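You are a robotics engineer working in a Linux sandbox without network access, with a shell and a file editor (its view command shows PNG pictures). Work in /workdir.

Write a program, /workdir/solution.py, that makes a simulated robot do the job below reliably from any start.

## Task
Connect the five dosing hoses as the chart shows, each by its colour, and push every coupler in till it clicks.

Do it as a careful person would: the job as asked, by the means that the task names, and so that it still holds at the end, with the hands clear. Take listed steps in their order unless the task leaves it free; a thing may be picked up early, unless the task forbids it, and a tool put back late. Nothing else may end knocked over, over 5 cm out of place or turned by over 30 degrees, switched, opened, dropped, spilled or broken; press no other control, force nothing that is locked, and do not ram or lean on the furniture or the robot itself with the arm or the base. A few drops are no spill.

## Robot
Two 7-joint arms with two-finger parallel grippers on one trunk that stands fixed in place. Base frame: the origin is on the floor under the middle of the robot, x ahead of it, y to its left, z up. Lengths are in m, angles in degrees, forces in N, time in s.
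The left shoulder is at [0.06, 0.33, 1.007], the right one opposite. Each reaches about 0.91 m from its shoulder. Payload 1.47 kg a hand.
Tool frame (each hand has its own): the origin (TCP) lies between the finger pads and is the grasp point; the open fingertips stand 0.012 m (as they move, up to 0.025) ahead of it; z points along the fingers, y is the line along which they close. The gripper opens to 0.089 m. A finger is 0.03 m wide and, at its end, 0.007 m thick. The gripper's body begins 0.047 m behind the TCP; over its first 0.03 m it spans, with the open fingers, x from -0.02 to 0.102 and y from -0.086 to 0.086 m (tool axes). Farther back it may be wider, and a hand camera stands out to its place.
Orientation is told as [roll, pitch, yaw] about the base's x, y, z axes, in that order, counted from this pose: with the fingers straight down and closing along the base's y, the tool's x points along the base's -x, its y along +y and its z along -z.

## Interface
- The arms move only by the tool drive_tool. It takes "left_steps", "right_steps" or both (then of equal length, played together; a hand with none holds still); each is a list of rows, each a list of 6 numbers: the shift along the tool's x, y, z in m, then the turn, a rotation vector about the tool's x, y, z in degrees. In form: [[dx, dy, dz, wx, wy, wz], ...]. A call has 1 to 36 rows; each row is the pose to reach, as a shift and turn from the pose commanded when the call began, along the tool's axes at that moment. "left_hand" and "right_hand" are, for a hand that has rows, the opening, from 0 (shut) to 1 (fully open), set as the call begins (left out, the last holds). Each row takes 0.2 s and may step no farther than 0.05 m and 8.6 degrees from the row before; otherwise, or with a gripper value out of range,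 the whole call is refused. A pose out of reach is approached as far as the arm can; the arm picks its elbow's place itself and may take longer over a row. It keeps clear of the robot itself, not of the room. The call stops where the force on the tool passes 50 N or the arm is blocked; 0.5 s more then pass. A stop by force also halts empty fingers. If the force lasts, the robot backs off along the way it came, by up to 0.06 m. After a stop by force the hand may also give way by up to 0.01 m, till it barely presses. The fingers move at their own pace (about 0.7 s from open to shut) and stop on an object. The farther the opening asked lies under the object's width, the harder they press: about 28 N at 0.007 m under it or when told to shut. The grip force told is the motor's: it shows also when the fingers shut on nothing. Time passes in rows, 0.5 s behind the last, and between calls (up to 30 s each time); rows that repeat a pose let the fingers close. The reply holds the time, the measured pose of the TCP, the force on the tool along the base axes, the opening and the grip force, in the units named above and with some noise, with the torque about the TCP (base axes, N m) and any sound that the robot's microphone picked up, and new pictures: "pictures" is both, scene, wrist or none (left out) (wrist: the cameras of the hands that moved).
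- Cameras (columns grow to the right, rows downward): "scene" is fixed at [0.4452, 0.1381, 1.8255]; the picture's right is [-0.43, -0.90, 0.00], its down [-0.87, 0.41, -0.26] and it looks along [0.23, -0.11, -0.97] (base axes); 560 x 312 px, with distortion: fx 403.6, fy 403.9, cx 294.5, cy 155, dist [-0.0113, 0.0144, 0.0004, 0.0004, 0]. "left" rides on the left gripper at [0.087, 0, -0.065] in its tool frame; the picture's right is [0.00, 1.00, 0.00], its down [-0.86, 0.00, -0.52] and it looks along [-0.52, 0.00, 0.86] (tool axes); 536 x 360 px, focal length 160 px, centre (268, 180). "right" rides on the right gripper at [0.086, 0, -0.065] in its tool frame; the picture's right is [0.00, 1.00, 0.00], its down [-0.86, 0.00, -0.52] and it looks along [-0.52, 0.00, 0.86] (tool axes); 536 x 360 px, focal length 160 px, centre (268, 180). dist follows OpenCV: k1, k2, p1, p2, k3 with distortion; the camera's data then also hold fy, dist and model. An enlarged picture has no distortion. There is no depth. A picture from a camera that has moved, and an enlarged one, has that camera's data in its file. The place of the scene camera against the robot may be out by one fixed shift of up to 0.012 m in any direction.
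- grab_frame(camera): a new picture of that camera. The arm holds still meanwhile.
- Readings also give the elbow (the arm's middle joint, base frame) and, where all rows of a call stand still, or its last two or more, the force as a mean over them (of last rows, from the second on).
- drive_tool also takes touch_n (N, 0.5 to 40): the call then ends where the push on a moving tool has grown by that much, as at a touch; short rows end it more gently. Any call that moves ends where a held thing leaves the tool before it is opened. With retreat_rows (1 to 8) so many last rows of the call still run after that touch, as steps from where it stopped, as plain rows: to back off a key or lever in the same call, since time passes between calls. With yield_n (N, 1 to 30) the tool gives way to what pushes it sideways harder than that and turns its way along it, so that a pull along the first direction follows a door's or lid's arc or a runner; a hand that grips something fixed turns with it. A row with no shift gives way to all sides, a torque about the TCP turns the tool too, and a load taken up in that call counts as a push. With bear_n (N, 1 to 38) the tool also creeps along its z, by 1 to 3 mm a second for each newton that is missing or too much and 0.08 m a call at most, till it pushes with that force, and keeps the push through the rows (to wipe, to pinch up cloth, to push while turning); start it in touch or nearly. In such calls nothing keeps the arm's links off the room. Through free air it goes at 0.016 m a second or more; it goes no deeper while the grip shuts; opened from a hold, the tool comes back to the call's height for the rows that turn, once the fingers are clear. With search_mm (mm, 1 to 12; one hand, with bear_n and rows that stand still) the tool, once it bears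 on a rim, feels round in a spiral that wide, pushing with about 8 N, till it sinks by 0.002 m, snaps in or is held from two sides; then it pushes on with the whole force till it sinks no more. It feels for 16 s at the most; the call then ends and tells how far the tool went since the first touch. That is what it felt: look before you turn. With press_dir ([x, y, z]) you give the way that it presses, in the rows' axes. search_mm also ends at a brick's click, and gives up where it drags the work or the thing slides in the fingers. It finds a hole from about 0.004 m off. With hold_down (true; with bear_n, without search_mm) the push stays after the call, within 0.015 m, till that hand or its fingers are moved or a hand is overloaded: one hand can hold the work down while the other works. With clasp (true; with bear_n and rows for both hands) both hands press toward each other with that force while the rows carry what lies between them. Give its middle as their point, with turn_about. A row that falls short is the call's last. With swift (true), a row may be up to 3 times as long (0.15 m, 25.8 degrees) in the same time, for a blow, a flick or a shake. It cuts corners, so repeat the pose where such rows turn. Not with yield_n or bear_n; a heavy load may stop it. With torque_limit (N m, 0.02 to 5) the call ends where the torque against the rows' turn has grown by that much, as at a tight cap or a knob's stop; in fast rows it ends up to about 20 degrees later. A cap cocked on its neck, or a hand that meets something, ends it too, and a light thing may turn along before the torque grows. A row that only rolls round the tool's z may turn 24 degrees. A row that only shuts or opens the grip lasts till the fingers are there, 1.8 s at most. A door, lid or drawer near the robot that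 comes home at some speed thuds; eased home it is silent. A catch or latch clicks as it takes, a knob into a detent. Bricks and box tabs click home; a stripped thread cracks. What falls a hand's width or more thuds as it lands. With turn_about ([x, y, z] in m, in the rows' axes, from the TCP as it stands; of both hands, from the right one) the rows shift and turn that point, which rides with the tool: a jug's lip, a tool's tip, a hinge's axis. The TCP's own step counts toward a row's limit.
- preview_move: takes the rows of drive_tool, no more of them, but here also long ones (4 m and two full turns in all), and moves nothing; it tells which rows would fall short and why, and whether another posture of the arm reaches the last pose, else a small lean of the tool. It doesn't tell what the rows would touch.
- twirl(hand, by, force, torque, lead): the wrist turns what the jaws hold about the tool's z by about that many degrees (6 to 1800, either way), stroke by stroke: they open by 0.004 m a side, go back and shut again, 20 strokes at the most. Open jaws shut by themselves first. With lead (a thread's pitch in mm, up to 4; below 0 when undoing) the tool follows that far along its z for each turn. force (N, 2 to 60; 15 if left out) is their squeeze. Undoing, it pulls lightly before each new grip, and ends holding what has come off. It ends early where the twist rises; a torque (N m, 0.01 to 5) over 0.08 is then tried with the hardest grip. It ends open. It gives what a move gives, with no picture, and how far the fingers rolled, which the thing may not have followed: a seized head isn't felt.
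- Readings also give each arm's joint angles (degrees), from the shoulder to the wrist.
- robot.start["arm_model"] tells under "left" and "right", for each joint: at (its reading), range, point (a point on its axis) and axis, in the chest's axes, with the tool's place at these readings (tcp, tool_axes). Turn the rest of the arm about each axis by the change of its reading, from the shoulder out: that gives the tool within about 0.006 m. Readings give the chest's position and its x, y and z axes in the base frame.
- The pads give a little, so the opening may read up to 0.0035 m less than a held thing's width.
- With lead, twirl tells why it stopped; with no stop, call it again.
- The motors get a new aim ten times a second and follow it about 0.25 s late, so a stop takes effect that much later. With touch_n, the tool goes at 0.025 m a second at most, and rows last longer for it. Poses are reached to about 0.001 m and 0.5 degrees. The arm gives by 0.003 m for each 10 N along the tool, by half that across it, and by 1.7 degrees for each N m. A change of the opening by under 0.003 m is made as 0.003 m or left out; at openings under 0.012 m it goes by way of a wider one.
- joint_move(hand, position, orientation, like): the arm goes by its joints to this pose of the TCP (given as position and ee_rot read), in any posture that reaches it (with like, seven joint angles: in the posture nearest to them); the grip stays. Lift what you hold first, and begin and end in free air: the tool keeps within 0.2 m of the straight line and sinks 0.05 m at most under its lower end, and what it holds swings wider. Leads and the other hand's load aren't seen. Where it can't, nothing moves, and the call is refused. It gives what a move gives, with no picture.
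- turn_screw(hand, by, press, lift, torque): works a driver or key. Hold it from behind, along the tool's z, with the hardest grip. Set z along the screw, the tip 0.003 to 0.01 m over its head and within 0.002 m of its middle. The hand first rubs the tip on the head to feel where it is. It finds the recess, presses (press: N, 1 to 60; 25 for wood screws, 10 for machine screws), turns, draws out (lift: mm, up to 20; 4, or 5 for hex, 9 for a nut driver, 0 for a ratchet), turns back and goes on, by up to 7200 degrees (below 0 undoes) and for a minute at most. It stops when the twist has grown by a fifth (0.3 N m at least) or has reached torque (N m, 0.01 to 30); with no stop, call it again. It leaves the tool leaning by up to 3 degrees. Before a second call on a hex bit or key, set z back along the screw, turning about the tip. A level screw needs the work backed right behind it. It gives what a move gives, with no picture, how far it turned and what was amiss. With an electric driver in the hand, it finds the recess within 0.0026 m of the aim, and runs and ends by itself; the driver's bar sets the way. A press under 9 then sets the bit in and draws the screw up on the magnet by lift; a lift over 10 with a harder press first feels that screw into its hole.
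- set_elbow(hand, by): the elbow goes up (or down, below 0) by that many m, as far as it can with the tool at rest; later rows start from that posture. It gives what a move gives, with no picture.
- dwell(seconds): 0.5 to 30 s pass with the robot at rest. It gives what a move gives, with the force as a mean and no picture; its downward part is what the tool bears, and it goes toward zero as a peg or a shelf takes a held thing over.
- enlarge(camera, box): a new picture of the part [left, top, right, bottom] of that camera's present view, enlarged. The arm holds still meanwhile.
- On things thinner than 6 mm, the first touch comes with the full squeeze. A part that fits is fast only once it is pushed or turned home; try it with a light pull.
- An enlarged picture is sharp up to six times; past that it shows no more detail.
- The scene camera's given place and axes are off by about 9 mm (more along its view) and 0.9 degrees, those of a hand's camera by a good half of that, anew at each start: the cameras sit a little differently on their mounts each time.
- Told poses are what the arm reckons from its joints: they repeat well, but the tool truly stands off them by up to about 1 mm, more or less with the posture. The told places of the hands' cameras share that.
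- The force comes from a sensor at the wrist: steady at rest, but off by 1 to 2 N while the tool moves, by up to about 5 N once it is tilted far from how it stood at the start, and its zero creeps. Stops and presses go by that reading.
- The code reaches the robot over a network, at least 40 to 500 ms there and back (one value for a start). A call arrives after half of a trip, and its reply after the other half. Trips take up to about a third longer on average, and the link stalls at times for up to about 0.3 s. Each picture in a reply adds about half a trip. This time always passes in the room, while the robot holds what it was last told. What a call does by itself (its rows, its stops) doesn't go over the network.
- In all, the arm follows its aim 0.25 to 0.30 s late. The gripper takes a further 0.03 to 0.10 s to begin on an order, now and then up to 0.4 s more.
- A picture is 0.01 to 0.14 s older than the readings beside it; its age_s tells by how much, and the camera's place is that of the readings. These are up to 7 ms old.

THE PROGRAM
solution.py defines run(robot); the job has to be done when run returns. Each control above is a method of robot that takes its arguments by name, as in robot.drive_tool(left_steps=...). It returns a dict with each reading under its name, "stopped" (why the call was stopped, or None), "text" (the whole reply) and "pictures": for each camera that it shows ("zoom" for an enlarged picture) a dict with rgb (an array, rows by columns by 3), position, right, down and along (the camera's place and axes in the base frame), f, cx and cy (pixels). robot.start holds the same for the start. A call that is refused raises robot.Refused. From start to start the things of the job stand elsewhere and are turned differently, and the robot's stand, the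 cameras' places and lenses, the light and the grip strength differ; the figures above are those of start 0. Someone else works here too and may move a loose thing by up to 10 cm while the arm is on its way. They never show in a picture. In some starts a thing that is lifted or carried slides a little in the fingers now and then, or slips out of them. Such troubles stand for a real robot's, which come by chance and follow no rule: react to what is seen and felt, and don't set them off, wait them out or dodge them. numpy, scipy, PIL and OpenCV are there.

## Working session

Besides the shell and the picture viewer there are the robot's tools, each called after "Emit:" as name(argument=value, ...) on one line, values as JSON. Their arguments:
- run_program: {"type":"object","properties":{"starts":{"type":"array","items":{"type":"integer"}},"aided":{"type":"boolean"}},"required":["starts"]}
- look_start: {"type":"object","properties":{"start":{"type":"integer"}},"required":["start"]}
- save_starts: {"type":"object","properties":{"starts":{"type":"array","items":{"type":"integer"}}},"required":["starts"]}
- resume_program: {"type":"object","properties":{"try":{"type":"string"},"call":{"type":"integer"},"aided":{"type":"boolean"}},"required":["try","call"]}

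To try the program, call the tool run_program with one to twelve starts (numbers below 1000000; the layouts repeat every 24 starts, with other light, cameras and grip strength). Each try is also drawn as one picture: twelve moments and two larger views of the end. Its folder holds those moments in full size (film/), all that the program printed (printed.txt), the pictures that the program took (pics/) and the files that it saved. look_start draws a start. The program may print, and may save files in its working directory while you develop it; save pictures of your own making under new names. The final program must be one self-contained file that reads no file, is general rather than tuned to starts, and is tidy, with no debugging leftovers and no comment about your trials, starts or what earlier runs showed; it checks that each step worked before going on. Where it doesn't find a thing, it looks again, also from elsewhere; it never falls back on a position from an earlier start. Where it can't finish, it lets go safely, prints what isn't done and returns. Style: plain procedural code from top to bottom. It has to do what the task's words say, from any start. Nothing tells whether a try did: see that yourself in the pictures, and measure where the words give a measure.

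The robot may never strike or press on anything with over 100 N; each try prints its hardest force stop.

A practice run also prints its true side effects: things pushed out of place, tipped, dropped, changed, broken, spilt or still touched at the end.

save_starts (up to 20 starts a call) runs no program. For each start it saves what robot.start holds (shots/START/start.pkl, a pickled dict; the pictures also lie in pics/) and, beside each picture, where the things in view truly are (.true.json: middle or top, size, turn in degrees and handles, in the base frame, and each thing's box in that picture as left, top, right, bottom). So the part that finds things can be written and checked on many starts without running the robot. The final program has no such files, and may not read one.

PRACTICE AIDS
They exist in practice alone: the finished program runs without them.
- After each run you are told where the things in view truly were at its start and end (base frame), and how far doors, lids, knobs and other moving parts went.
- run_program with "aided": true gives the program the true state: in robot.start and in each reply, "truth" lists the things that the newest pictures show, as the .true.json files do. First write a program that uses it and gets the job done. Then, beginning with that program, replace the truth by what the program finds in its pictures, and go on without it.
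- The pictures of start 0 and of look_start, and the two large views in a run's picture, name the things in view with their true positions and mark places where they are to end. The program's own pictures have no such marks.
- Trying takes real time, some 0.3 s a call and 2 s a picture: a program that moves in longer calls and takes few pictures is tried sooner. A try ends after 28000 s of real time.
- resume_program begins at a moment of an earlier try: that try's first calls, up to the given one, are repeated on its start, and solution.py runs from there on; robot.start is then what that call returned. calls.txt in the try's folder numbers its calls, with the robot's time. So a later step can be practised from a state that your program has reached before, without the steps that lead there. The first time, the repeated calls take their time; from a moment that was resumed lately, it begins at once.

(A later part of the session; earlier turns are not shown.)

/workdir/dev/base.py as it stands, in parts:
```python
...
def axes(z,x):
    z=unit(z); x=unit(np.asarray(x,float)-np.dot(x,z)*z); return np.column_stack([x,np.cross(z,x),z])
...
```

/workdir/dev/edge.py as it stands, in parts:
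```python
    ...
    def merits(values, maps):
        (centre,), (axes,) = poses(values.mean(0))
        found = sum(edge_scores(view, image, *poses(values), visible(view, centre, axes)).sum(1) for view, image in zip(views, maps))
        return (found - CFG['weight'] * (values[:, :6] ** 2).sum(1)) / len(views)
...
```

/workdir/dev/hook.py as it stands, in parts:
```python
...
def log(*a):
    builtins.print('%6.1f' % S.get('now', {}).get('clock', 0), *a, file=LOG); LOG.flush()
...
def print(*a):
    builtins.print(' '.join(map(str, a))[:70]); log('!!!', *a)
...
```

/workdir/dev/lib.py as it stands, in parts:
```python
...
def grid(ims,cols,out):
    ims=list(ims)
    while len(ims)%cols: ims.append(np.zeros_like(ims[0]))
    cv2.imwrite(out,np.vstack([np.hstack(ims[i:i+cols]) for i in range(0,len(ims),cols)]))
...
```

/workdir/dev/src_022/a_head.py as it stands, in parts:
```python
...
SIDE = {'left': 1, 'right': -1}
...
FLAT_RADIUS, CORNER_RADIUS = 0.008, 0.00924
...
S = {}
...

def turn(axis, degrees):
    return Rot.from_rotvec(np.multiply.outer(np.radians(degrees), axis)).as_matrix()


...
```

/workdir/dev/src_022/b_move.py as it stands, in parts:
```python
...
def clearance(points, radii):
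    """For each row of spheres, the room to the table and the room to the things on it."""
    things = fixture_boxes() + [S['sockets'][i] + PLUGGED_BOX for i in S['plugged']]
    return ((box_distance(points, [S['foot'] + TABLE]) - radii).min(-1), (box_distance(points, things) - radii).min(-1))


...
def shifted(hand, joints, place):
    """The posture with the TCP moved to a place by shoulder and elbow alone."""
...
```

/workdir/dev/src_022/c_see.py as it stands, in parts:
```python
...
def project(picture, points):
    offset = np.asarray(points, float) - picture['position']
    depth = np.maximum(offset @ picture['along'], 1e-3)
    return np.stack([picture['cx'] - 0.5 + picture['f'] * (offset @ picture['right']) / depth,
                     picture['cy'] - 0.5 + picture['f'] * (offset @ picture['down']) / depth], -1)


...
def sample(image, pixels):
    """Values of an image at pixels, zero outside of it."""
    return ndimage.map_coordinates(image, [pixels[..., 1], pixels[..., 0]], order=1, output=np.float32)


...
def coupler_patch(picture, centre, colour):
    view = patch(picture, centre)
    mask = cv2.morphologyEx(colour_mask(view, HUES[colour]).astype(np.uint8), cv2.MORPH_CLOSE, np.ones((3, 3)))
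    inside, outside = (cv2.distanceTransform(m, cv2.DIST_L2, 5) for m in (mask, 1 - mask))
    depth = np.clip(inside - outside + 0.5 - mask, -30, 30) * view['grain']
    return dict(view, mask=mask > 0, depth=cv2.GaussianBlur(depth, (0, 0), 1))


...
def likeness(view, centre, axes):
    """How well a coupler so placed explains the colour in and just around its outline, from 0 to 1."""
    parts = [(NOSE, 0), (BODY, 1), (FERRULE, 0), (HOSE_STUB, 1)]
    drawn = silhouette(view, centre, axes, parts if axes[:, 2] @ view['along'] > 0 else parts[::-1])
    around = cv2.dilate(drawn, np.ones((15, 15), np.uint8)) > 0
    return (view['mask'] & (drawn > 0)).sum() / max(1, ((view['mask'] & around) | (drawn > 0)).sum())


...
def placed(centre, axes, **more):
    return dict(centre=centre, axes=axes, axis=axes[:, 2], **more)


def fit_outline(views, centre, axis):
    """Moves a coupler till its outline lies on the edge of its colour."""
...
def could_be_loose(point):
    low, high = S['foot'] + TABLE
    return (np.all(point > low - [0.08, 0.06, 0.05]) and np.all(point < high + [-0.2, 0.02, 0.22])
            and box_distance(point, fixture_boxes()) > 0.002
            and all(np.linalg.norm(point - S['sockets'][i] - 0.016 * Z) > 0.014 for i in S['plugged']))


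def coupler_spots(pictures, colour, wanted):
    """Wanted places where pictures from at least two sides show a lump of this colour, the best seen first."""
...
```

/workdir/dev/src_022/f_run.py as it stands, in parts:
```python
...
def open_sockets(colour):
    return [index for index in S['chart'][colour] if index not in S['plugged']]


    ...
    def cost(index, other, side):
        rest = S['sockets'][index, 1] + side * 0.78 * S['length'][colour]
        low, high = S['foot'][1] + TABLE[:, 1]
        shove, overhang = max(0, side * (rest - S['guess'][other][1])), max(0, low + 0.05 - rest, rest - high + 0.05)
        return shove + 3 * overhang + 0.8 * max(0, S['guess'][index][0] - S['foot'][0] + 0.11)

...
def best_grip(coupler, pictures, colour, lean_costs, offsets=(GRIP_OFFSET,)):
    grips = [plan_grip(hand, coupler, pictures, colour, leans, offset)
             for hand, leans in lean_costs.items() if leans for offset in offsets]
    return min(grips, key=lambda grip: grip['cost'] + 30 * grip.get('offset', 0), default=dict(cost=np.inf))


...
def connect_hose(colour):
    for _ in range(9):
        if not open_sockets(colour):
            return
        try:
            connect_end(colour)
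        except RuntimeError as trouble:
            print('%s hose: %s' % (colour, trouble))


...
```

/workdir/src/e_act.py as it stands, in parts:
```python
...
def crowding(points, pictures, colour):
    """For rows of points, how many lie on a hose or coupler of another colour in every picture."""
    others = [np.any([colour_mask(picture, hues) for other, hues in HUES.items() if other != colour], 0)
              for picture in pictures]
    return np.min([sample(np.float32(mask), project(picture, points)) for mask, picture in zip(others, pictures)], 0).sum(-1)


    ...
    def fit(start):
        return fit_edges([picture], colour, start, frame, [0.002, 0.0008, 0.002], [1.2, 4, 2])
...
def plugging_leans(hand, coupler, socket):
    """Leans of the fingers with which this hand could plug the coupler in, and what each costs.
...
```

```bash
cd /workdir; cat > dev/t60.py <<'EOF'
import re,glob,numpy as np
rows=[]
for f in sorted(glob.glob('runs/01[5-9]*/log.txt')+glob.glob('runs/02*/log.txt')):
    L=open(f).read().split('\n'); last=None
    for i,l in enumerate(L):
        m=re.search(r'#\d+ (drive|joint) \w (\{.*?\})? ?\[(.*?)\]',l)
        if m:
            prev,last=last,(np.array(m.group(3).split(','),float),m.group(2),l)
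        if ' holds ' in l:
            ok='True' in l
            if last[1] and "25" not in last[1] and '32' not in last[1]:
                nxt=[x for x in L[i+1:i+3] if 'pop' in x]
                rows.append((round((last[0][2]-prev[0][2])*1000,1),ok,bool(nxt),f[5:16],l.split()[0]))
a=np.array([r[0] for r in rows if r[1]]); print(len(a),np.percentile(a,[0,25,50,75,90,95,99,100]))
for r in rows:
    if not r[1]: print(r)
EOF
python3 dev/t60.py
```

```text
354 [0.  0.1 0.2 0.3 0.4 0.5 2.  2.9]
(np.float64(0.5), False, True, '015_start0/', '115.5')
(np.float64(0.4), False, True, '015_start0/', '139.4')
(np.float64(0.5), False, True, '015_start0/', '163.5')
(np.float64(0.3), False, True, '015_start0/', '239.8')
(np.float64(0.6), False, True, '015_start0/', '263.2')
(np.float64(0.2), False, True, '015_start0/', '287.3')
(np.float64(0.4), False, True, '015_start0/', '358.2')
(np.float64(0.4), False, True, '015_start0/', '381.2')
(np.float64(0.4), False, True, '015_start0/', '413.5')
(np.float64(0.1), False, True, '015_start0/', '522.5')
(np.float64(0.5), False, True, '015_start0/', '546.3')
(np.float64(0.3), False, True, '015_start0/', '568.8')
(np.float64(0.2), False, True, '015_start0/', '642.8')
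(np.float64(0.3), False, True, '015_start0/', '666.5')
(np.float64(0.3), False, True, '015_start0/', '690.2')
(np.float64(0.2), False, True, '015_start0/', '762.6')
(np.float64(-0.2), False, False, '015_start0/', '786.5')
(np.float64(0.2), False, True, '015_start0/', '814.2')
(np.float64(0.3), False, True, '015_start0/', '904.1')
(np.float64(0.5), False, True, '015_start0/', '928.1')
(np.float64(0.5), False, True, '015_start0/', '954.1')
(np.float64(0.3), False, True, '015_start0/', '1043.8')
(np.float64(0.2), False, True, '015_start0/', '1068.4')
(np.float64(0.8), False, True, '015_start0/', '1093.7')
(np.float64(0.3), False, True, '015_start0/', '1180.5')
(np.float64(0.4), False, True, '015_start0/', '1204.8')
(np.float64(0.4), False, True, '015_start0/', '1226.1')
(np.float64(0.6), False, True, '015_start0/', '1316.1')
(np.float64(0.7), False, True, '015_start0/', '1341.4')
(np.float64(0.7), False, True, '015_start0/', '1367.1')
(np.float64(0.7), False, True, '015_start0/', '2053.6')
(np.float64(0.3), False, True, '015_start0/', '2078.7')
(np.float64(0.5), False, True, '015_start0/', '2102.8')
(np.float64(0.1), False, True, '015_start0/', '2174.6')
(np.float64(0.2), False, True, '015_start0/', '2198.3')
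(np.float64(-0.1), False, False, '015_start0/', '2223.2')
(np.float64(0.8), False, True, '015_start0/', '2308.8')
(np.float64(0.1), False, True, '015_start0/', '2331.5')
(np.float64(0.3), False, True, '015_start0/', '2354.9')
(np.float64(0.4), False, True, '015_start0/', '2517.2')
(np.float64(0.3), False, True, '015_start0/', '2539.4')
(np.float64(0.4), False, True, '015_start0/', '2562.7')
(np.float64(0.5), False, True, '015_start0/', '2675.6')
(np.float64(0.3), False, True, '015_start0/', '2697.9')
(np.float64(0.3), False, True, '015_start0/', '2720.4')
(np.float64(0.6), False, True, '015_start0/', '2822.6')
(np.float64(0.4), False, True, '015_start0/', '2846.4')
(np.float64(0.4), False, True, '015_start0/', '2869.2')
(np.float64(0.6), False, True, '015_start0/', '2941.5')
(np.float64(0.5), False, True, '015_start0/', '2969.4')
(np.float64(0.6), False, True, '015_start0/', '2995.3')
(np.float64(0.2), False, True, '015_start0/', '3124.0')
(np.float64(0.5), False, True, '015_start0/', '3149.3')
(np.float64(0.5), False, True, '015_start0/', '3171.2')
(np.float64(-0.1), False, False, '015_start0/', '3249.7')
(np.float64(0.4), False, True, '015_start0/', '3276.8')
(np.float64(0.5), False, True, '015_start0/', '3302.4')
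(np.float64(0.1), False, True, '015_start0/', '3379.1')
(np.float64(0.4), False, True, '015_start0/', '3404.2')
(np.float64(0.5), False, False, '015_start0/', '3430.3')
(np.float64(0.3), False, True, '015_start0/', '3537.3')
(np.float64(0.4), False, True, '015_start0/', '3562.5')
(np.float64(0.3), False, True, '015_start0/', '3586.7')
(np.float64(0.2), False, True, '015_start0/', '3704.6')
(np.float64(0.3), False, True, '015_start0/', '3728.8')
(np.float64(0.2), False, True, '015_start0/', '3757.3')
(np.float64(0.4), False, True, '015_start0/', '3839.2')
(np.float64(0.1), False, True, '015_start0/', '3865.3')
(np.float64(0.5), False, True, '015_start0/', '3890.8')
(np.float64(0.1), False, False, '015_start0/', '4017.1')
(np.float64(0.5), False, True, '015_start0/', '4042.3')
(np.float64(0.4), False, True, '015_start0/', '4068.6')
(np.float64(0.3), False, True, '015_start0/', '4154.9')
(np.float64(0.2), False, True, '015_start0/', '4180.1')
(np.float64(0.1), False, True, '015_start0/', '4205.4')
(np.float64(-0.2), False, True, '015_start0/', '4285.7')
(np.float64(0.2), False, True, '015_start0/', '4310.9')
(np.float64(0.8), False, True, '015_start0/', '5185.9')
(np.float64(0.7), False, True, '015_start0/', '5208.7')
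(np.float64(0.7), False, True, '015_start0/', '5234.6')
(np.float64(0.6), False, True, '015_start0/', '5320.2')
(np.float64(0.5), False, True, '015_start0/', '5345.6')
(np.float64(0.4), False, True, '015_start0/', '5371.5')
(np.float64(0.0), False, True, '015_start0/', '5453.2')
(np.float64(0.5), False, True, '015_start0/', '5483.8')
(np.float64(0.4), False, True, '015_start0/', '5512.2')
(np.float64(0.3), False, True, '015_start0/', '5630.1')
(np.float64(0.0), False, True, '015_start0/', '5653.9')
(np.float64(0.6), False, True, '015_start0/', '5678.9')
(np.float64(0.3), False, True, '015_start0/', '5845.1')
(np.float64(0.2), False, True, '015_start0/', '5870.8')
(np.float64(0.3), False, True, '015_start0/', '5897.2')
(np.float64(0.2), False, True, '015_start0/', '5974.2')
(np.float64(0.2), False, True, '015_start0/', '6000.2')
(np.float64(0.3), False, True, '015_start0/', '6025.7')
(np.float64(0.2), False, True, '015_start0/', '6097.5')
(np.float64(0.3), False, True, '015_start0/', '6122.7')
(np.float64(0.3), False, True, '015_start0/', '6217.4')
(np.float64(0.2), False, True, '015_start0/', '6242.0')
(np.float64(0.2), False, True, '015_start0/', '6267.5')
(np.float64(0.2), False, True, '015_start0/', '6344.5')
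(np.float64(0.2), False, True, '015_start0/', '6372.7')
(np.float64(0.2), False, True, '015_start0/', '6396.1')
(np.float64(0.2), False, True, '015_start0/', '6477.7')
(np.float64(0.2), False, True, '015_start0/', '6503.1')
(np.float64(0.3), False, True, '015_start0/', '6524.0')
(np.float64(0.3), False, True, '015_start0/', '6614.1')
(np.float64(0.3), False, True, '015_start0/', '6641.8')
(np.float64(0.3), False, True, '015_start0/', '6666.8')
(np.float64(0.6), False, True, '015_start11', '164.6')
(np.float64(0.5), False, True, '015_start11', '186.3')
(np.float64(0.3), False, True, '015_start11', '207.7')
(np.float64(0.5), False, True, '015_start11', '301.7')
(np.float64(0.5), False, True, '015_start11', '328.9')
(np.float64(0.7), False, True, '015_start11', '351.2')
(np.float64(0.6), False, True, '015_start11', '414.9')
(np.float64(0.4), False, True, '015_start11', '437.4')
(np.float64(0.1), False, False, '015_start11', '459.0')
(np.float64(0.4), False, True, '015_start11', '617.7')
(np.float64(0.5), False, True, '015_start11', '635.7')
(np.float64(0.7), False, True, '015_start11', '657.6')
(np.float64(0.6), False, True, '015_start11', '727.8')
(np.float64(0.6), False, True, '015_start11', '749.6')
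(np.float64(0.3), False, True, '015_start11', '781.6')
(np.float64(0.5), False, True, '015_start11', '859.5')
(np.float64(0.5), False, True, '015_start11', '891.8')
(np.float64(0.4), False, True, '015_start11', '925.2')
(np.float64(0.6), False, True, '015_start11', '1029.0')
(np.float64(0.2), False, True, '015_start11', '1126.7')
(np.float64(-0.1), False, False, '015_start11', '1166.2')
(np.float64(0.5), False, False, '015_start11', '1247.2')
(np.float64(0.7), False, True, '015_start11', '1308.4')
(np.float64(0.6), False, True, '015_start11', '1331.1')
(np.float64(0.4), False, True, '015_start11', '1351.8')
(np.float64(0.1), False, True, '015_start11', '1418.7')
(np.float64(0.4), False, True, '015_start11', '1436.8')
(np.float64(0.6), False, True, '015_start11', '1459.1')
(np.float64(0.1), False, False, '015_start11', '1652.8')
(np.float64(0.7), False, True, '015_start11', '1725.0')
(np.float64(0.3), False, True, '015_start11', '1748.5')
(np.float64(0.4), False, True, '015_start11', '1769.7')
(np.float64(0.3), False, True, '015_start11', '2221.4')
(np.float64(0.1), False, True, '015_start11', '2241.5')
(np.float64(0.5), False, True, '015_start11', '2263.7')
(np.float64(0.5), False, True, '015_start11', '2355.0')
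(np.float64(0.2), False, True, '015_start11', '2377.3')
(np.float64(0.4), False, True, '015_start11', '2400.0')
(np.float64(-1.0), False, True, '015_start11', '2471.4')
(np.float64(0.5), False, True, '015_start11', '2496.2')
(np.float64(0.4), False, True, '015_start11', '2519.0')
(np.float64(0.6), False, True, '015_start11', '2587.2')
(np.float64(0.6), False, True, '015_start11', '2609.9')
(np.float64(0.7), False, True, '015_start11', '2631.9')
(np.float64(0.4), False, True, '015_start11', '2729.3')
(np.float64(0.8), False, True, '015_start11', '2751.5')
(np.float64(0.5), False, True, '015_start11', '2770.2')
(np.float64(0.3), False, True, '015_start11', '2835.3')
(np.float64(0.3), False, True, '015_start11', '2866.9')
(np.float64(0.0), False, True, '015_start11', '2981.3')
(np.float64(0.2), False, True, '015_start11', '3005.4')
(np.float64(0.1), False, True, '015_start11', '3032.4')
(np.float64(0.2), False, True, '015_start11', '3112.8')
(np.float64(0.3), False, True, '015_start11', '3136.9')
(np.float64(0.0), False, False, '015_start11', '3204.4')
(np.float64(0.2), False, True, '015_start11', '3228.1')
(np.float64(0.2), False, True, '015_start11', '3294.3')
(np.float64(0.2), False, True, '015_start11', '3313.8')
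(np.float64(0.2), False, True, '015_start11', '3335.5')
(np.float64(0.3), False, True, '015_start11', '3696.5')
(np.float64(0.5), False, True, '015_start12', '91.5')
(np.float64(0.5), False, True, '015_start12', '119.5')
(np.float64(0.4), False, True, '015_start12', '145.7')
(np.float64(0.1), False, False, '015_start12', '208.0')
(np.float64(0.3), False, True, '015_start12', '234.7')
(np.float64(0.5), False, True, '015_start12', '255.3')
(np.float64(0.4), False, True, '015_start12', '309.9')
(np.float64(0.2), False, True, '015_start12', '329.1')
(np.float64(0.4), False, True, '015_start12', '350.1')
(np.float64(0.3), False, False, '015_start12', '591.9')
(np.float64(0.5), False, False, '015_start12', '616.8')
(np.float64(0.2), False, False, '015_start12', '644.9')
(np.float64(0.6), False, True, '015_start12', '718.1')
(np.float64(0.6), False, True, '015_start12', '736.3')
(np.float64(0.4), False, True, '015_start12', '758.8')
(np.float64(0.6), False, False, '015_start12', '827.9')
(np.float64(0.6), False, False, '015_start12', '853.3')
(np.float64(0.4), False, True, '015_start12', '875.9')
(np.float64(0.1), False, False, '015_start12', '987.2')
(np.float64(0.4), False, True, '015_start12', '1012.4')
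(np.float64(0.7), False, True, '015_start12', '1036.3')
(np.float64(0.3), False, True, '015_start12', '1214.2')
(np.float64(0.2), False, True, '015_start12', '1239.2')
(np.float64(0.4), False, True, '015_start12', '1265.7')
(np.float64(0.6), False, True, '015_start12', '1341.7')
(np.float64(0.4), False, True, '015_start12', '1358.7')
(np.float64(0.3), False, True, '015_start12', '1379.3')
(np.float64(0.2), False, True, '015_start12', '1437.4')
(np.float64(0.3), False, True, '015_start12', '1458.3')
(np.float64(0.3), False, True, '015_start12', '1479.2')
(np.float64(0.4), False, True, '015_start12', '1535.7')
(np.float64(0.5), False, True, '015_start12', '1556.5')
(np.float64(0.4), False, True, '015_start12', '1577.5')
(np.float64(0.5), False, True, '015_start12', '1779.3')
(np.float64(0.2), False, True, '015_start12', '1798.9')
(np.float64(0.0), False, True, '015_start12', '1819.7')
(np.float64(0.2), False, True, '015_start12', '1873.7')
(np.float64(0.2), False, True, '015_start12', '1891.0')
(np.float64(0.3), False, True, '015_start12', '1908.2')
(np.float64(0.2), False, True, '015_start12', '1967.2')
(np.float64(0.3), False, True, '015_start12', '1994.5')
(np.float64(0.3), False, True, '015_start12', '2016.2')
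(np.float64(0.2), False, True, '015_start12', '2074.0')
(np.float64(0.2), False, True, '015_start12', '2094.5')
(np.float64(0.3), False, True, '015_start12', '2115.2')
(np.float64(0.2), False, False, '015_start12', '2169.9')
(np.float64(0.2), False, False, '015_start12', '2194.9')
(np.float64(0.3), False, True, '015_start12', '2260.0')
(np.float64(0.5), False, True, '015_start12', '2281.5')
(np.float64(0.3), False, True, '015_start12', '2305.0')
(np.float64(0.4), False, True, '015_start12', '2372.3')
(np.float64(0.5), False, True, '015_start12', '2394.2')
(np.float64(0.3), False, True, '015_start12', '2415.0')
(np.float64(0.4), False, True, '015_start12', '2515.8')
(np.float64(0.6), False, True, '015_start12', '2536.9')
(np.float64(0.0), False, True, '015_start12', '2558.0')
(np.float64(0.6), False, True, '015_start12', '2683.9')
(np.float64(0.0), False, True, '015_start12', '2705.5')
(np.float64(0.3), False, True, '015_start12', '2727.5')
(np.float64(0.4), False, True, '015_start12', '2796.7')
(np.float64(0.0), False, True, '015_start12', '2819.0')
(np.float64(0.1), False, True, '015_start12', '2841.4')
(np.float64(0.3), False, True, '015_start12', '3361.7')
(np.float64(0.3), False, True, '015_start12', '3385.4')
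(np.float64(0.4), False, True, '015_start12', '3459.7')
(np.float64(0.6), False, False, '015_start12', '3570.6')
(np.float64(0.4), False, True, '015_start12', '3625.7')
(np.float64(0.4), False, True, '015_start12', '3709.4')
(np.float64(0.5), False, True, '015_start12', '3736.5')
(np.float64(0.3), False, True, '015_start12', '3757.5')
(np.float64(0.6), False, True, '015_start12', '3972.7')
(np.float64(0.5), False, True, '015_start12', '3997.9')
(np.float64(0.5), False, True, '015_start12', '4023.6')
(np.float64(0.3), False, True, '015_start12', '4100.0')
(np.float64(0.5), False, True, '015_start12', '4122.9')
(np.float64(0.4), False, True, '015_start12', '4144.3')
(np.float64(0.2), False, True, '015_start12', '4255.0')
(np.float64(0.4), False, True, '015_start12', '4280.2')
(np.float64(0.7), False, True, '015_start12', '4306.1')
(np.float64(0.3), False, True, '015_start12', '4428.4')
(np.float64(0.3), False, True, '015_start12', '4454.4')
(np.float64(0.0), False, True, '015_start12', '4480.3')
(np.float64(0.0), False, False, '015_start12', '4553.0')
(np.float64(0.3), False, False, '015_start12', '4578.2')
(np.float64(0.3), False, True, '015_start12', '4646.3')
(np.float64(0.2), False, True, '015_start12', '4669.3')
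(np.float64(0.3), False, True, '015_start12', '4691.5')
(np.float64(0.2), False, True, '015_start12', '4757.2')
(np.float64(0.2), False, True, '015_start12', '4777.6')
(np.float64(0.3), False, True, '015_start12', '4802.2')
(np.float64(0.2), False, True, '015_start12', '4871.2')
(np.float64(0.3), False, True, '015_start12', '4896.3')
(np.float64(0.2), False, True, '015_start12', '4920.9')
(np.float64(0.3), False, True, '015_start12', '4984.3')
(np.float64(0.3), False, False, '015_start12', '5015.4')
(np.float64(0.2), False, True, '015_start12', '5037.4')
(np.float64(0.1), False, True, '015_start12', '5108.7')
(np.float64(0.2), False, True, '015_start12', '5130.0')
(np.float64(0.3), False, True, '015_start12', '5155.7')
(np.float64(0.4), False, True, '015_start12', '5226.6')
(np.float64(0.4), False, True, '015_start12', '5248.8')
(np.float64(0.3), False, True, '015_start12', '5269.7')
(np.float64(0.0), False, True, '015_start12', '5369.8')
(np.float64(0.6), False, True, '015_start12', '5391.9')
(np.float64(0.4), False, True, '015_start12', '5414.0')
(np.float64(0.8), False, True, '015_start12', '5513.7')
(np.float64(0.8), False, True, '015_start12', '5539.7')
(np.float64(0.4), False, True, '015_start12', '5566.1')
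(np.float64(0.5), False, True, '015_start12', '5668.2')
(np.float64(0.1), False, True, '015_start12', '5690.4')
(np.float64(0.5), False, True, '015_start12', '5715.6')
(np.float64(0.1), False, True, '015_start21', '121.3')
(np.float64(0.5), False, True, '015_start21', '141.5')
(np.float64(0.7), False, True, '015_start21', '163.2')
(np.float64(0.9), False, True, '015_start21', '220.3')
(np.float64(0.7), False, True, '015_start21', '239.1')
(np.float64(0.6), False, True, '015_start21', '261.7')
(np.float64(0.2), False, True, '015_start21', '470.7')
(np.float64(0.3), False, True, '015_start21', '490.8')
(np.float64(0.6), False, True, '015_start21', '509.7')
(np.float64(0.5), False, True, '015_start21', '584.8')
(np.float64(0.3), False, True, '015_start21', '604.7')
(np.float64(0.4), False, True, '015_start21', '625.3')
(np.float64(0.2), False, True, '015_start21', '690.5')
(np.float64(0.3), False, True, '015_start21', '710.5')
(np.float64(0.3), False, True, '015_start21', '733.7')
(np.float64(0.2), False, True, '015_start21', '793.6')
(np.float64(0.5), False, False, '015_start21', '813.3')
(np.float64(0.3), False, True, '015_start21', '834.5')
(np.float64(0.2), False, True, '015_start21', '894.2')
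(np.float64(0.2), False, True, '015_start21', '912.4')
(np.float64(0.2), False, True, '015_start21', '932.3')
(np.float64(0.1), False, True, '015_start21', '998.3')
(np.float64(0.3), False, True, '015_start21', '1021.4')
(np.float64(0.5), False, True, '015_start21', '1042.6')
(np.float64(0.3), False, True, '015_start21', '1105.2')
(np.float64(0.0), False, True, '015_start21', '1125.3')
(np.float64(-1.3), False, True, '015_start21', '1142.1')
(np.float64(0.4), False, True, '015_start21', '1232.8')
(np.float64(0.4), False, True, '015_start21', '1252.7')
(np.float64(0.5), False, True, '015_start21', '1275.0')
(np.float64(0.3), False, True, '015_start21', '1552.9')
(np.float64(0.5), False, True, '015_start21', '1572.1')
(np.float64(0.6), False, True, '015_start21', '1591.9')
(np.float64(0.5), False, True, '015_start21', '1704.0')
(np.float64(0.4), False, True, '015_start21', '1750.8')
(np.float64(0.3), False, True, '015_start21', '1807.8')
(np.float64(0.2), False, True, '015_start21', '1826.1')
(np.float64(0.6), False, True, '015_start21', '1846.2')
(np.float64(0.6), False, True, '015_start21', '1946.0')
(np.float64(0.4), False, True, '015_start21', '1966.1')
(np.float64(0.3), False, True, '015_start21', '2025.4')
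(np.float64(0.5), False, False, '015_start21', '2063.1')
(np.float64(0.2), False, True, '015_start21', '2181.3')
(np.float64(0.3), False, True, '015_start21', '2201.4')
(np.float64(0.3), False, True, '015_start21', '2221.5')
(np.float64(0.2), False, True, '015_start21', '2280.9')
(np.float64(0.5), False, True, '015_start21', '2301.7')
(np.float64(0.5), False, True, '015_start21', '2321.4')
(np.float64(0.0), False, False, '015_start21', '2380.0')
(np.float64(0.1), False, True, '015_start21', '2407.7')
(np.float64(0.2), False, True, '015_start21', '2426.3')
(np.float64(0.3), False, True, '015_start21', '2539.8')
(np.float64(0.2), False, True, '015_start21', '2562.8')
(np.float64(0.1), False, True, '015_start21', '2582.8')
(np.float64(0.3), False, True, '015_start21', '2637.0')
(np.float64(0.2), False, True, '015_start21', '2658.4')
(np.float64(0.4), False, True, '015_start21', '2680.1')
(np.float64(0.3), False, True, '015_start21', '2733.8')
(np.float64(0.2), False, True, '015_start21', '2755.4')
(np.float64(0.5), False, True, '015_start21', '2778.0')
(np.float64(0.2), False, True, '015_start21', '2835.1')
(np.float64(0.2), False, True, '015_start21', '2854.7')
(np.float64(0.3), False, True, '015_start21', '2876.2')
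(np.float64(0.2), False, True, '015_start21', '2932.4')
(np.float64(0.3), False, True, '015_start21', '2953.4')
(np.float64(0.2), False, True, '015_start21', '2975.6')
(np.float64(0.2), False, True, '015_start21', '3034.1')
(np.float64(0.5), False, True, '015_start21', '3055.8')
(np.float64(0.3), False, True, '015_start21', '3079.8')
(np.float64(0.2), False, True, '015_start21', '3139.4')
(np.float64(0.6), False, True, '015_start21', '3160.6')
(np.float64(0.5), False, True, '015_start5/', '92.3')
(np.float64(0.4), False, True, '015_start5/', '115.8')
(np.float64(0.7), False, True, '015_start5/', '136.7')
(np.float64(0.5), False, True, '015_start5/', '195.2')
(np.float64(0.5), False, True, '015_start5/', '212.2')
(np.float64(0.4), False, True, '015_start5/', '229.1')
(np.float64(0.3), False, True, '015_start5/', '284.5')
(np.float64(0.3), False, True, '015_start5/', '303.5')
(np.float64(0.6), False, True, '015_start5/', '323.5')
(np.float64(0.4), False, True, '015_start5/', '464.0')
(np.float64(0.6), False, True, '015_start5/', '484.8')
(np.float64(0.3), False, True, '015_start5/', '503.7')
(np.float64(0.4), False, True, '015_start5/', '574.7')
(np.float64(0.0), False, True, '015_start5/', '591.6')
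(np.float64(0.5), False, True, '015_start5/', '611.9')
(np.float64(0.4), False, True, '015_start5/', '683.0')
(np.float64(0.6), False, False, '015_start5/', '703.6')
(np.float64(0.2), False, True, '015_start5/', '755.1')
(np.float64(0.1), False, True, '015_start5/', '775.5')
(np.float64(0.3), False, True, '015_start5/', '794.9')
(np.float64(0.5), False, True, '015_start5/', '849.5')
(np.float64(0.3), False, True, '015_start5/', '866.4')
(np.float64(0.6), False, True, '015_start5/', '886.6')
(np.float64(0.4), False, True, '015_start5/', '945.7')
(np.float64(0.3), False, True, '015_start5/', '965.9')
(np.float64(0.3), False, True, '015_start5/', '986.2')
(np.float64(0.3), False, True, '015_start5/', '1044.1')
(np.float64(0.0), False, True, '015_start5/', '1064.5')
(np.float64(0.3), False, True, '015_start5/', '1081.1')
(np.float64(0.2), False, True, '015_start5/', '1136.9')
(np.float64(0.2), False, True, '015_start5/', '1156.0')
(np.float64(0.2), False, True, '015_start5/', '1180.8')
(np.float64(0.5), False, True, '015_start5/', '1248.3')
(np.float64(0.2), False, True, '015_start5/', '1268.8')
(np.float64(0.3), False, True, '015_start5/', '1363.3')
(np.float64(0.4), False, True, '015_start5/', '1383.8')
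(np.float64(0.3), False, True, '015_start5/', '1493.0')
(np.float64(0.7), False, True, '015_start5/', '1513.3')
(np.float64(0.5), False, False, '015_start5/', '1612.0')
(np.float64(0.3), False, False, '015_start5/', '1637.0')
(np.float64(0.4), False, False, '015_start5/', '1661.2')
(np.float64(0.3), False, True, '015_start5/', '1754.0')
(np.float64(0.3), False, True, '015_start5/', '1774.4')
(np.float64(0.4), False, True, '015_start5/', '1794.7')
(np.float64(0.3), False, True, '015_start5/', '1860.9')
(np.float64(0.7), False, True, '015_start5/', '1881.4')
(np.float64(0.4), False, True, '015_start5/', '1904.7')
(np.float64(0.7), False, True, '015_start5/', '1972.0')
(np.float64(0.3), False, True, '015_start5/', '1991.3')
(np.float64(0.4), False, True, '015_start5/', '2008.2')
(np.float64(0.6), False, True, '015_start5/', '2068.8')
(np.float64(0.4), False, True, '015_start5/', '2094.0')
(np.float64(0.3), False, True, '015_start5/', '2117.6')
(np.float64(0.2), False, True, '015_start5/', '2175.2')
(np.float64(0.4), False, True, '015_start5/', '2199.0')
(np.float64(0.5), False, True, '015_start5/', '2227.9')
(np.float64(0.3), False, True, '015_start5/', '2326.0')
(np.float64(0.4), False, True, '015_start5/', '2347.6')
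(np.float64(0.5), False, True, '015_start5/', '2372.2')
(np.float64(0.3), False, True, '015_start5/', '2465.3')
(np.float64(0.8), False, True, '015_start5/', '2488.7')
(np.float64(0.3), False, True, '015_start5/', '2510.4')
(np.float64(0.5), False, True, '015_start5/', '2633.7')
(np.float64(0.3), False, True, '015_start5/', '2653.9')
(np.float64(0.3), False, True, '015_start5/', '2674.3')
(np.float64(0.3), False, True, '015_start5/', '2741.6')
(np.float64(0.5), False, True, '015_start5/', '2762.1')
(np.float64(0.3), False, True, '015_start5/', '2782.5')
(np.float64(0.5), False, True, '015_start5/', '2879.0')
(np.float64(0.4), False, True, '015_start5/', '2901.1')
(np.float64(0.5), False, True, '015_start5/', '2932.3')
(np.float64(0.3), False, True, '015_start5/', '2994.8')
(np.float64(0.1), False, True, '015_start5/', '3012.7')
(np.float64(0.4), False, True, '015_start5/', '3034.6')
(np.float64(0.3), False, True, '015_start8/', '92.1')
(np.float64(0.5), False, True, '015_start8/', '111.9')
(np.float64(0.6), False, True, '015_start8/', '133.4')
(np.float64(0.3), False, True, '015_start8/', '229.3')
(np.float64(0.3), False, True, '015_start8/', '249.3')
(np.float64(0.2), False, True, '015_start8/', '268.8')
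(np.float64(0.7), False, True, '015_start8/', '588.6')
(np.float64(0.5), False, True, '015_start8/', '609.1')
(np.float64(0.6), False, True, '015_start8/', '630.4')
(np.float64(0.1), False, True, '015_start8/', '697.2')
(np.float64(0.5), False, True, '015_start8/', '717.6')
(np.float64(0.4), False, True, '015_start8/', '747.3')
(np.float64(0.6), False, True, '015_start8/', '939.7')
(np.float64(0.3), False, True, '015_start8/', '963.0')
(np.float64(0.3), False, True, '015_start8/', '980.1')
(np.float64(0.2), False, False, '015_start8/', '1182.1')
(np.float64(0.2), False, True, '015_start8/', '1251.3')
(np.float64(0.4), False, True, '015_start8/', '1270.3')
(np.float64(0.4), False, True, '015_start8/', '1289.6')
(np.float64(0.3), False, True, '015_start8/', '1400.8')
(np.float64(0.4), False, True, '015_start8/', '1419.7')
(np.float64(0.2), False, True, '015_start8/', '1439.8')
(np.float64(0.6), False, True, '015_start8/', '1500.3')
(np.float64(0.6), False, False, '015_start8/', '1520.9')
(np.float64(0.5), False, True, '015_start8/', '1540.8')
(np.float64(0.4), False, True, '015_start8/', '1599.1')
(np.float64(0.4), False, True, '015_start8/', '1622.6')
(np.float64(0.4), False, True, '015_start8/', '1643.1')
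(np.float64(0.5), False, True, '015_start8/', '1703.2')
(np.float64(0.2), False, True, '015_start8/', '1723.5')
(np.float64(0.4), False, True, '015_start8/', '1740.3')
(np.float64(0.3), False, True, '015_start8/', '1839.4')
(np.float64(0.3), False, True, '015_start8/', '1862.8')
(np.float64(0.4), False, True, '015_start8/', '1885.8')
(np.float64(0.1), False, False, '015_start8/', '1980.7')
(np.float64(0.6), False, False, '015_start8/', '2004.0')
(np.float64(0.7), False, False, '015_start8/', '2028.0')
(np.float64(0.5), False, True, '015_start8/', '2085.8')
(np.float64(0.3), False, True, '015_start8/', '2105.2')
(np.float64(0.5), False, True, '015_start8/', '2122.0')
(np.float64(0.3), False, True, '015_start8/', '2217.6')
(np.float64(0.3), False, True, '015_start8/', '2237.4')
(np.float64(0.4), False, True, '015_start8/', '2257.8')
(np.float64(0.4), False, True, '015_start8/', '2317.3')
(np.float64(0.5), False, True, '015_start8/', '2333.9')
(np.float64(0.4), False, True, '015_start8/', '2354.4')
(np.float64(0.4), False, True, '015_start8/', '2695.5')
(np.float64(0.4), False, True, '015_start8/', '2715.9')
(np.float64(0.8), False, True, '015_start8/', '2737.2')
(np.float64(13.0), False, False, '016_start11', '734.2')
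(np.float64(7.2), False, True, '022_start18', '168.5')
(np.float64(3.4), False, True, '022_start18', '987.5')
```

```bash
cd /workdir; awk 'length>120 {print FILENAME":"FNR": "length": "$0}' src/*.py; python3 -m pyflakes solution.py 2>&1 | head
```

```text
src/a_head.py:39: 121: CAN_BOXES = np.array([[[-0.034, -0.058, -0.156], [0.125, 0.058, -0.020]], [[-0.024, -0.024, -0.03], [0.024, 0.024, 0.0]],
src/b_move.py:57: 121:     return clearance(np.reshape(places, (-1, 1, 3)) + spheres[:, :3] @ np.reshape(frames, (-1, 3, 3)).transpose(0, 2, 1),
src/b_move.py:141: 121:     middles = [shifted(hand, path[7], (places[0] + places[-1]) / 2 + k * np.array([-0.006, 0, 0.012])) for k in range(8)]
src/c_see.py:103: 121:     score = (np.maximum(darkest - core, core - brightest) - 0.3 * (brightest - darkest)) / (np.maximum(usual, core) + 25)
src/c_see.py:272: 122:         edges = [sample(view['depth'], project(view, place + points @ turned.T)) for view, points in zip(views, outlines)]
src/c_see.py:323: 125:     return ((tensor[..., 0] * dx * dx + tensor[..., 1] * dx * dy + tensor[..., 2] * dy * dy) / length - 0.15 * length).sum(1)
src/c_see.py:343: 128:         fits.append(placed(centres[order[:5]].mean(0), Rot.from_matrix(axes[order[:5]]).mean().as_matrix(), edges=merits.max()))
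src/c_see.py:345: 126:     matches = [likeness(coupler_patch(picture, best['centre'], colour), best['centre'], best['axes']) for picture in pictures]
src/c_see.py:363: 124:     return sorted((fit_outline(views, centre + 0.003 * way, way) for way in (first, second)), key=lambda fit: -fit['match'])
src/d_task.py:44: 122:     for x, y in ((-0.10, 0.74), (-0.17, 0.72), (-0.12, 0.62), (-0.12, 0.84), (-0.21, 0.80), (-0.06, 0.70), (-0.06, 0.82)):
src/d_task.py:64: 123:     lying = coupler_spots(pictures, colour, lambda p: could_be_loose(p) and abs(p[2] - S['foot'][2] - FLAT_RADIUS) < 0.008)
src/d_task.py:112: 124:     stations = sorted((S['foot'] + [-0.07, y, 0.02] for y in np.arange(0.03, 0.9, 0.2)), key=lambda p: abs(p[1] - guess[1]))
src/e_act.py:9: 125:     return np.min([sample(np.float32(mask), project(picture, points)) for mask, picture in zip(others, pictures)], 0).sum(-1)
src/e_act.py:17: 123:     """The best way to grip that far behind a coupler's middle: tool axes, how far the fingertips pass its axis, a cost."""
src/e_act.py:36: 125:     swept = np.array(np.meshgrid([-0.014, 0, 0.014], [-0.018, -0.012, 0.012, 0.018], [0.023, 0.018, 0.01, 0, -0.015, -0.03]))
src/e_act.py:129: 125:     """A clear spot of the table's front near that y, or rather beyond it, and the tool's pose to leave the coupler there."""
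src/e_act.py:137: 122:     around = np.array(np.meshgrid(*[np.arange(-0.024, 0.025, 0.004)] * 2, [S['foot'][2] + 0.004 - rest])).reshape(3, -1).T
src/e_act.py:224: 121:     """The socket's place as seen from where the hand waits; None if its can has been moved, whose new place is noted."""
src/f_run.py:32: 128:         grip = best_grip(coupler, pictures, colour, {hand: plugging_leans(hand, coupler, S['sockets'][index]) for hand in SIDE})
src/f_run.py:86: 137:     if len(open_sockets(colour)) == 2 and np.linalg.norm(coupler['centre'] - S['guess'][index]) > 0.12 and abs(coupler['axis'][1]) > 0.5:
python3.13: No module named pyflakes
```

```bash
cd /workdir; cat dev/sub.py; cat > /tmp/p.py <<'EOF'
def rep(path,*pairs):
    s=open(path).read()
    for a,b in pairs:
        assert s.count(a)==1,(path,a,s.count(a))
        s=s.replace(a,b)
    open(path,'w').write(s)
rep('src/a_head.py',
('''CAN_BOXES = np.array([[[-0.034, -0.058, -0.156], [0.125, 0.058, -0.020]], [[-0.024, -0.024, -0.03], [0.024, 0.024, 0.0]],
                      [[0.030, -0.025, -0.03], [0.125, 0.025, 0.012]]])
''','''CAN_BOXES = np.array([
    [[-0.034, -0.058, -0.156], [0.125, 0.058, -0.020]],   # a can, measured from its socket
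    [[-0.024, -0.024, -0.030], [0.024, 0.024, 0.000]],    # its cap
    [[0.030, -0.025, -0.030], [0.125, 0.025, 0.012]],     # its handle
])
'''))
rep('src/b_move.py',
('''    return clearance(np.reshape(places, (-1, 1, 3)) + spheres[:, :3] @ np.reshape(frames, (-1, 3, 3)).transpose(0, 2, 1),
                     spheres[:, 3])
''','''    points = np.reshape(places, (-1, 1, 3)) + spheres[:, :3] @ np.reshape(frames, (-1, 3, 3)).transpose(0, 2, 1)
    return clearance(points, spheres[:, 3])
'''),
('''    middles = [shifted(hand, path[7], (places[0] + places[-1]) / 2 + k * np.array([-0.006, 0, 0.012])) for k in range(8)]
''','''    halfway = (places[0] + places[-1]) / 2
    middles = [shifted(hand, path[7], halfway + k * np.array([-0.006, 0, 0.012])) for k in range(8)]
'''))
rep('src/c_see.py',
('''    score = (np.maximum(darkest - core, core - brightest) - 0.3 * (brightest - darkest)) / (np.maximum(usual, core) + 25)
''','''    contrast = np.maximum(darkest - core, core - brightest) - 0.3 * (brightest - darkest)
    score = contrast / (np.maximum(usual, core) + 25)
'''),
('''        edges = [sample(view['depth'], project(view, place + points @ turned.T)) for view, points in zip(views, outlines)]
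        edges = np.concatenate(edges) / 0.0006
''','''        edges = np.concatenate([sample(view['depth'], project(view, place + points @ turned.T))
                                for view, points in zip(views, outlines)]) / 0.0006
'''),
('''    return ((tensor[..., 0] * dx * dx + tensor[..., 1] * dx * dy + tensor[..., 2] * dy * dy) / length - 0.15 * length).sum(1)
''','''    along = tensor[..., 0] * dx * dx + tensor[..., 1] * dx * dy + tensor[..., 2] * dy * dy
    return (along / length - 0.15 * length).sum(1)
'''),
('''        fits.append(placed(centres[order[:5]].mean(0), Rot.from_matrix(axes[order[:5]]).mean().as_matrix(), edges=merits.max()))
    best = max(fits, key=lambda fit: fit['edges'])
    matches = [likeness(coupler_patch(picture, best['centre'], colour), best['centre'], best['axes']) for picture in pictures]
    return dict(best, match=np.mean(matches))
''','''        top = order[:5]
        fits.append(placed(centres[top].mean(0), Rot.from_matrix(axes[top]).mean().as_matrix(), edges=merits.max()))
    best = max(fits, key=lambda fit: fit['edges'])
    views = [coupler_patch(picture, best['centre'], colour) for picture in pictures]
    return dict(best, match=np.mean([likeness(view, best['centre'], best['axes']) for view in views]))
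'''),
('''    return sorted((fit_outline(views, centre + 0.003 * way, way) for way in (first, second)), key=lambda fit: -fit['match'])
''','''    fits = [fit_outline(views, centre + 0.003 * way, way) for way in (first, second)]
    return sorted(fits, key=lambda fit: -fit['match'])
'''))
rep('src/d_task.py',
('''    for x, y in ((-0.10, 0.74), (-0.17, 0.72), (-0.12, 0.62), (-0.12, 0.84), (-0.21, 0.80), (-0.06, 0.70), (-0.06, 0.82)):
''','''    for x, y in ((-0.1, 0.74), (-0.17, 0.72), (-0.12, 0.62), (-0.12, 0.84), (-0.21, 0.8), (-0.06, 0.7), (-0.06, 0.82)):
'''),
('''    lying = coupler_spots(pictures, colour, lambda p: could_be_loose(p) and abs(p[2] - S['foot'][2] - FLAT_RADIUS) < 0.008)
''','''    level = S['foot'][2] + FLAT_RADIUS
    lying = coupler_spots(pictures, colour, lambda point: could_be_loose(point) and abs(point[2] - level) < 0.008)
'''),
('''    stations = sorted((S['foot'] + [-0.07, y, 0.02] for y in np.arange(0.03, 0.9, 0.2)), key=lambda p: abs(p[1] - guess[1]))
''','''    stations = [S['foot'] + [-0.07, y, 0.02] for y in np.arange(0.03, 0.9, 0.2)]
    stations.sort(key=lambda station: abs(station[1] - guess[1]))
'''))
rep('src/e_act.py',
('''    return np.min([sample(np.float32(mask), project(picture, points)) for mask, picture in zip(others, pictures)], 0).sum(-1)
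''','''    hits = [sample(np.float32(mask), project(picture, points)) for mask, picture in zip(others, pictures)]
    return np.min(hits, 0).sum(-1)
'''),
('''"""The best way to grip that far behind a coupler's middle: tool axes, how far the fingertips pass its axis, a cost."""''',
 '''"""The best grip that far behind a coupler's middle: tool axes, how far the fingertips pass its axis, a cost."""'''),
('''    swept = np.array(np.meshgrid([-0.014, 0, 0.014], [-0.018, -0.012, 0.012, 0.018], [0.023, 0.018, 0.01, 0, -0.015, -0.03]))
    in_way = crowding(places[:, None] + swept.reshape(3, -1).T @ frames.transpose(0, 2, 1), pictures, colour)
''','''    swept = grid([-0.014, 0, 0.014], [-0.018, -0.012, 0.012, 0.018], [0.023, 0.018, 0.01, 0, -0.015, -0.03])
    in_way = crowding(places[:, None] + swept @ frames.transpose(0, 2, 1), pictures, colour)
'''),
('''"""A clear spot of the table's front near that y, or rather beyond it, and the tool's pose to leave the coupler there."""''',
 '''"""A clear spot of the table's front at or beyond that y, and the tool's pose to leave the coupler there."""'''),
('''    around = np.array(np.meshgrid(*[np.arange(-0.024, 0.025, 0.004)] * 2, [S['foot'][2] + 0.004 - rest])).reshape(3, -1).T
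''','''    around = grid(np.arange(-0.024, 0.025, 0.004), np.arange(-0.024, 0.025, 0.004), [S['foot'][2] + 0.004 - rest])
'''),
('''"""The socket's place as seen from where the hand waits; None if its can has been moved, whose new place is noted."""''',
 '''"""The socket's place as seen from where the hand waits; None if its can has been moved, which is noted."""'''))
rep('src/a_head.py',
('''def turn(axis, degrees):''','''def grid(xs, ys, zs):
    return np.reshape(np.meshgrid(xs, ys, zs), (3, -1)).T


def turn(axis, degrees):'''))
rep('src/f_run.py',
('''        grip = best_grip(coupler, pictures, colour, {hand: plugging_leans(hand, coupler, S['sockets'][index]) for hand in SIDE})
''','''        leans = {hand: plugging_leans(hand, coupler, S['sockets'][index]) for hand in SIDE}
        grip = best_grip(coupler, pictures, colour, leans)
'''),
('''    if len(open_sockets(colour)) == 2 and np.linalg.norm(coupler['centre'] - S['guess'][index]) > 0.12 and abs(coupler['axis'][1]) > 0.5:
''','''    elsewhere = np.linalg.norm(coupler['centre'] - S['guess'][index]) > 0.12
    if elsewhere and len(open_sockets(colour)) == 2 and abs(coupler['axis'][1]) > 0.5:
'''),
('''        except RuntimeError as trouble:
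            print('%s hose: %s' % (colour, trouble))''','''        except (RuntimeError, S['robot'].Refused) as trouble:
            print('%s hose: %s' % (colour, trouble))'''))
EOF
python3 /tmp/p.py; dev/mk.sh dev/hook.py; awk 'length>120 {print FILENAME":"FNR": "length": "$0}' src/*.py; grep -n "grid" src/*.py
```

```text
def sub(p,*pairs):
    s=open(p).read()
    for a,b in pairs:
        if isinstance(a,tuple):
            i=s.index(a[0]); j=s.index(a[1],i) if a[1] else len(s); s=s[:i]+b+s[j:]
        else:
            assert s.count(a)==1,(p,a,s.count(a))
            s=s.replace(a,b)
    open(p,'w').write(s)
src/a_head.py:66:def grid(xs, ys, zs):
src/a_head.py:67:    return np.reshape(np.meshgrid(xs, ys, zs), (3, -1)).T
src/c_see.py:88:    pixels = project(picture, view['position'] + rays(view, np.moveaxis(np.mgrid[:size, :size][::-1], 0, 2)))
src/c_see.py:96:    xs, ys = np.meshgrid(np.arange(low[0], high[0], 0.001), np.arange(low[1], high[1], 0.001), indexing='ij')
src/c_see.py:106:    di, dj = np.mgrid[-6:7, -6:7]
src/e_act.py:37:    swept = grid([-0.014, 0, 0.014], [-0.018, -0.012, 0.012, 0.018], [0.023, 0.018, 0.01, 0, -0.015, -0.03])
src/e_act.py:138:    around = grid(np.arange(-0.024, 0.025, 0.004), np.arange(-0.024, 0.025, 0.004), [S['foot'][2] + 0.004 - rest])
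```

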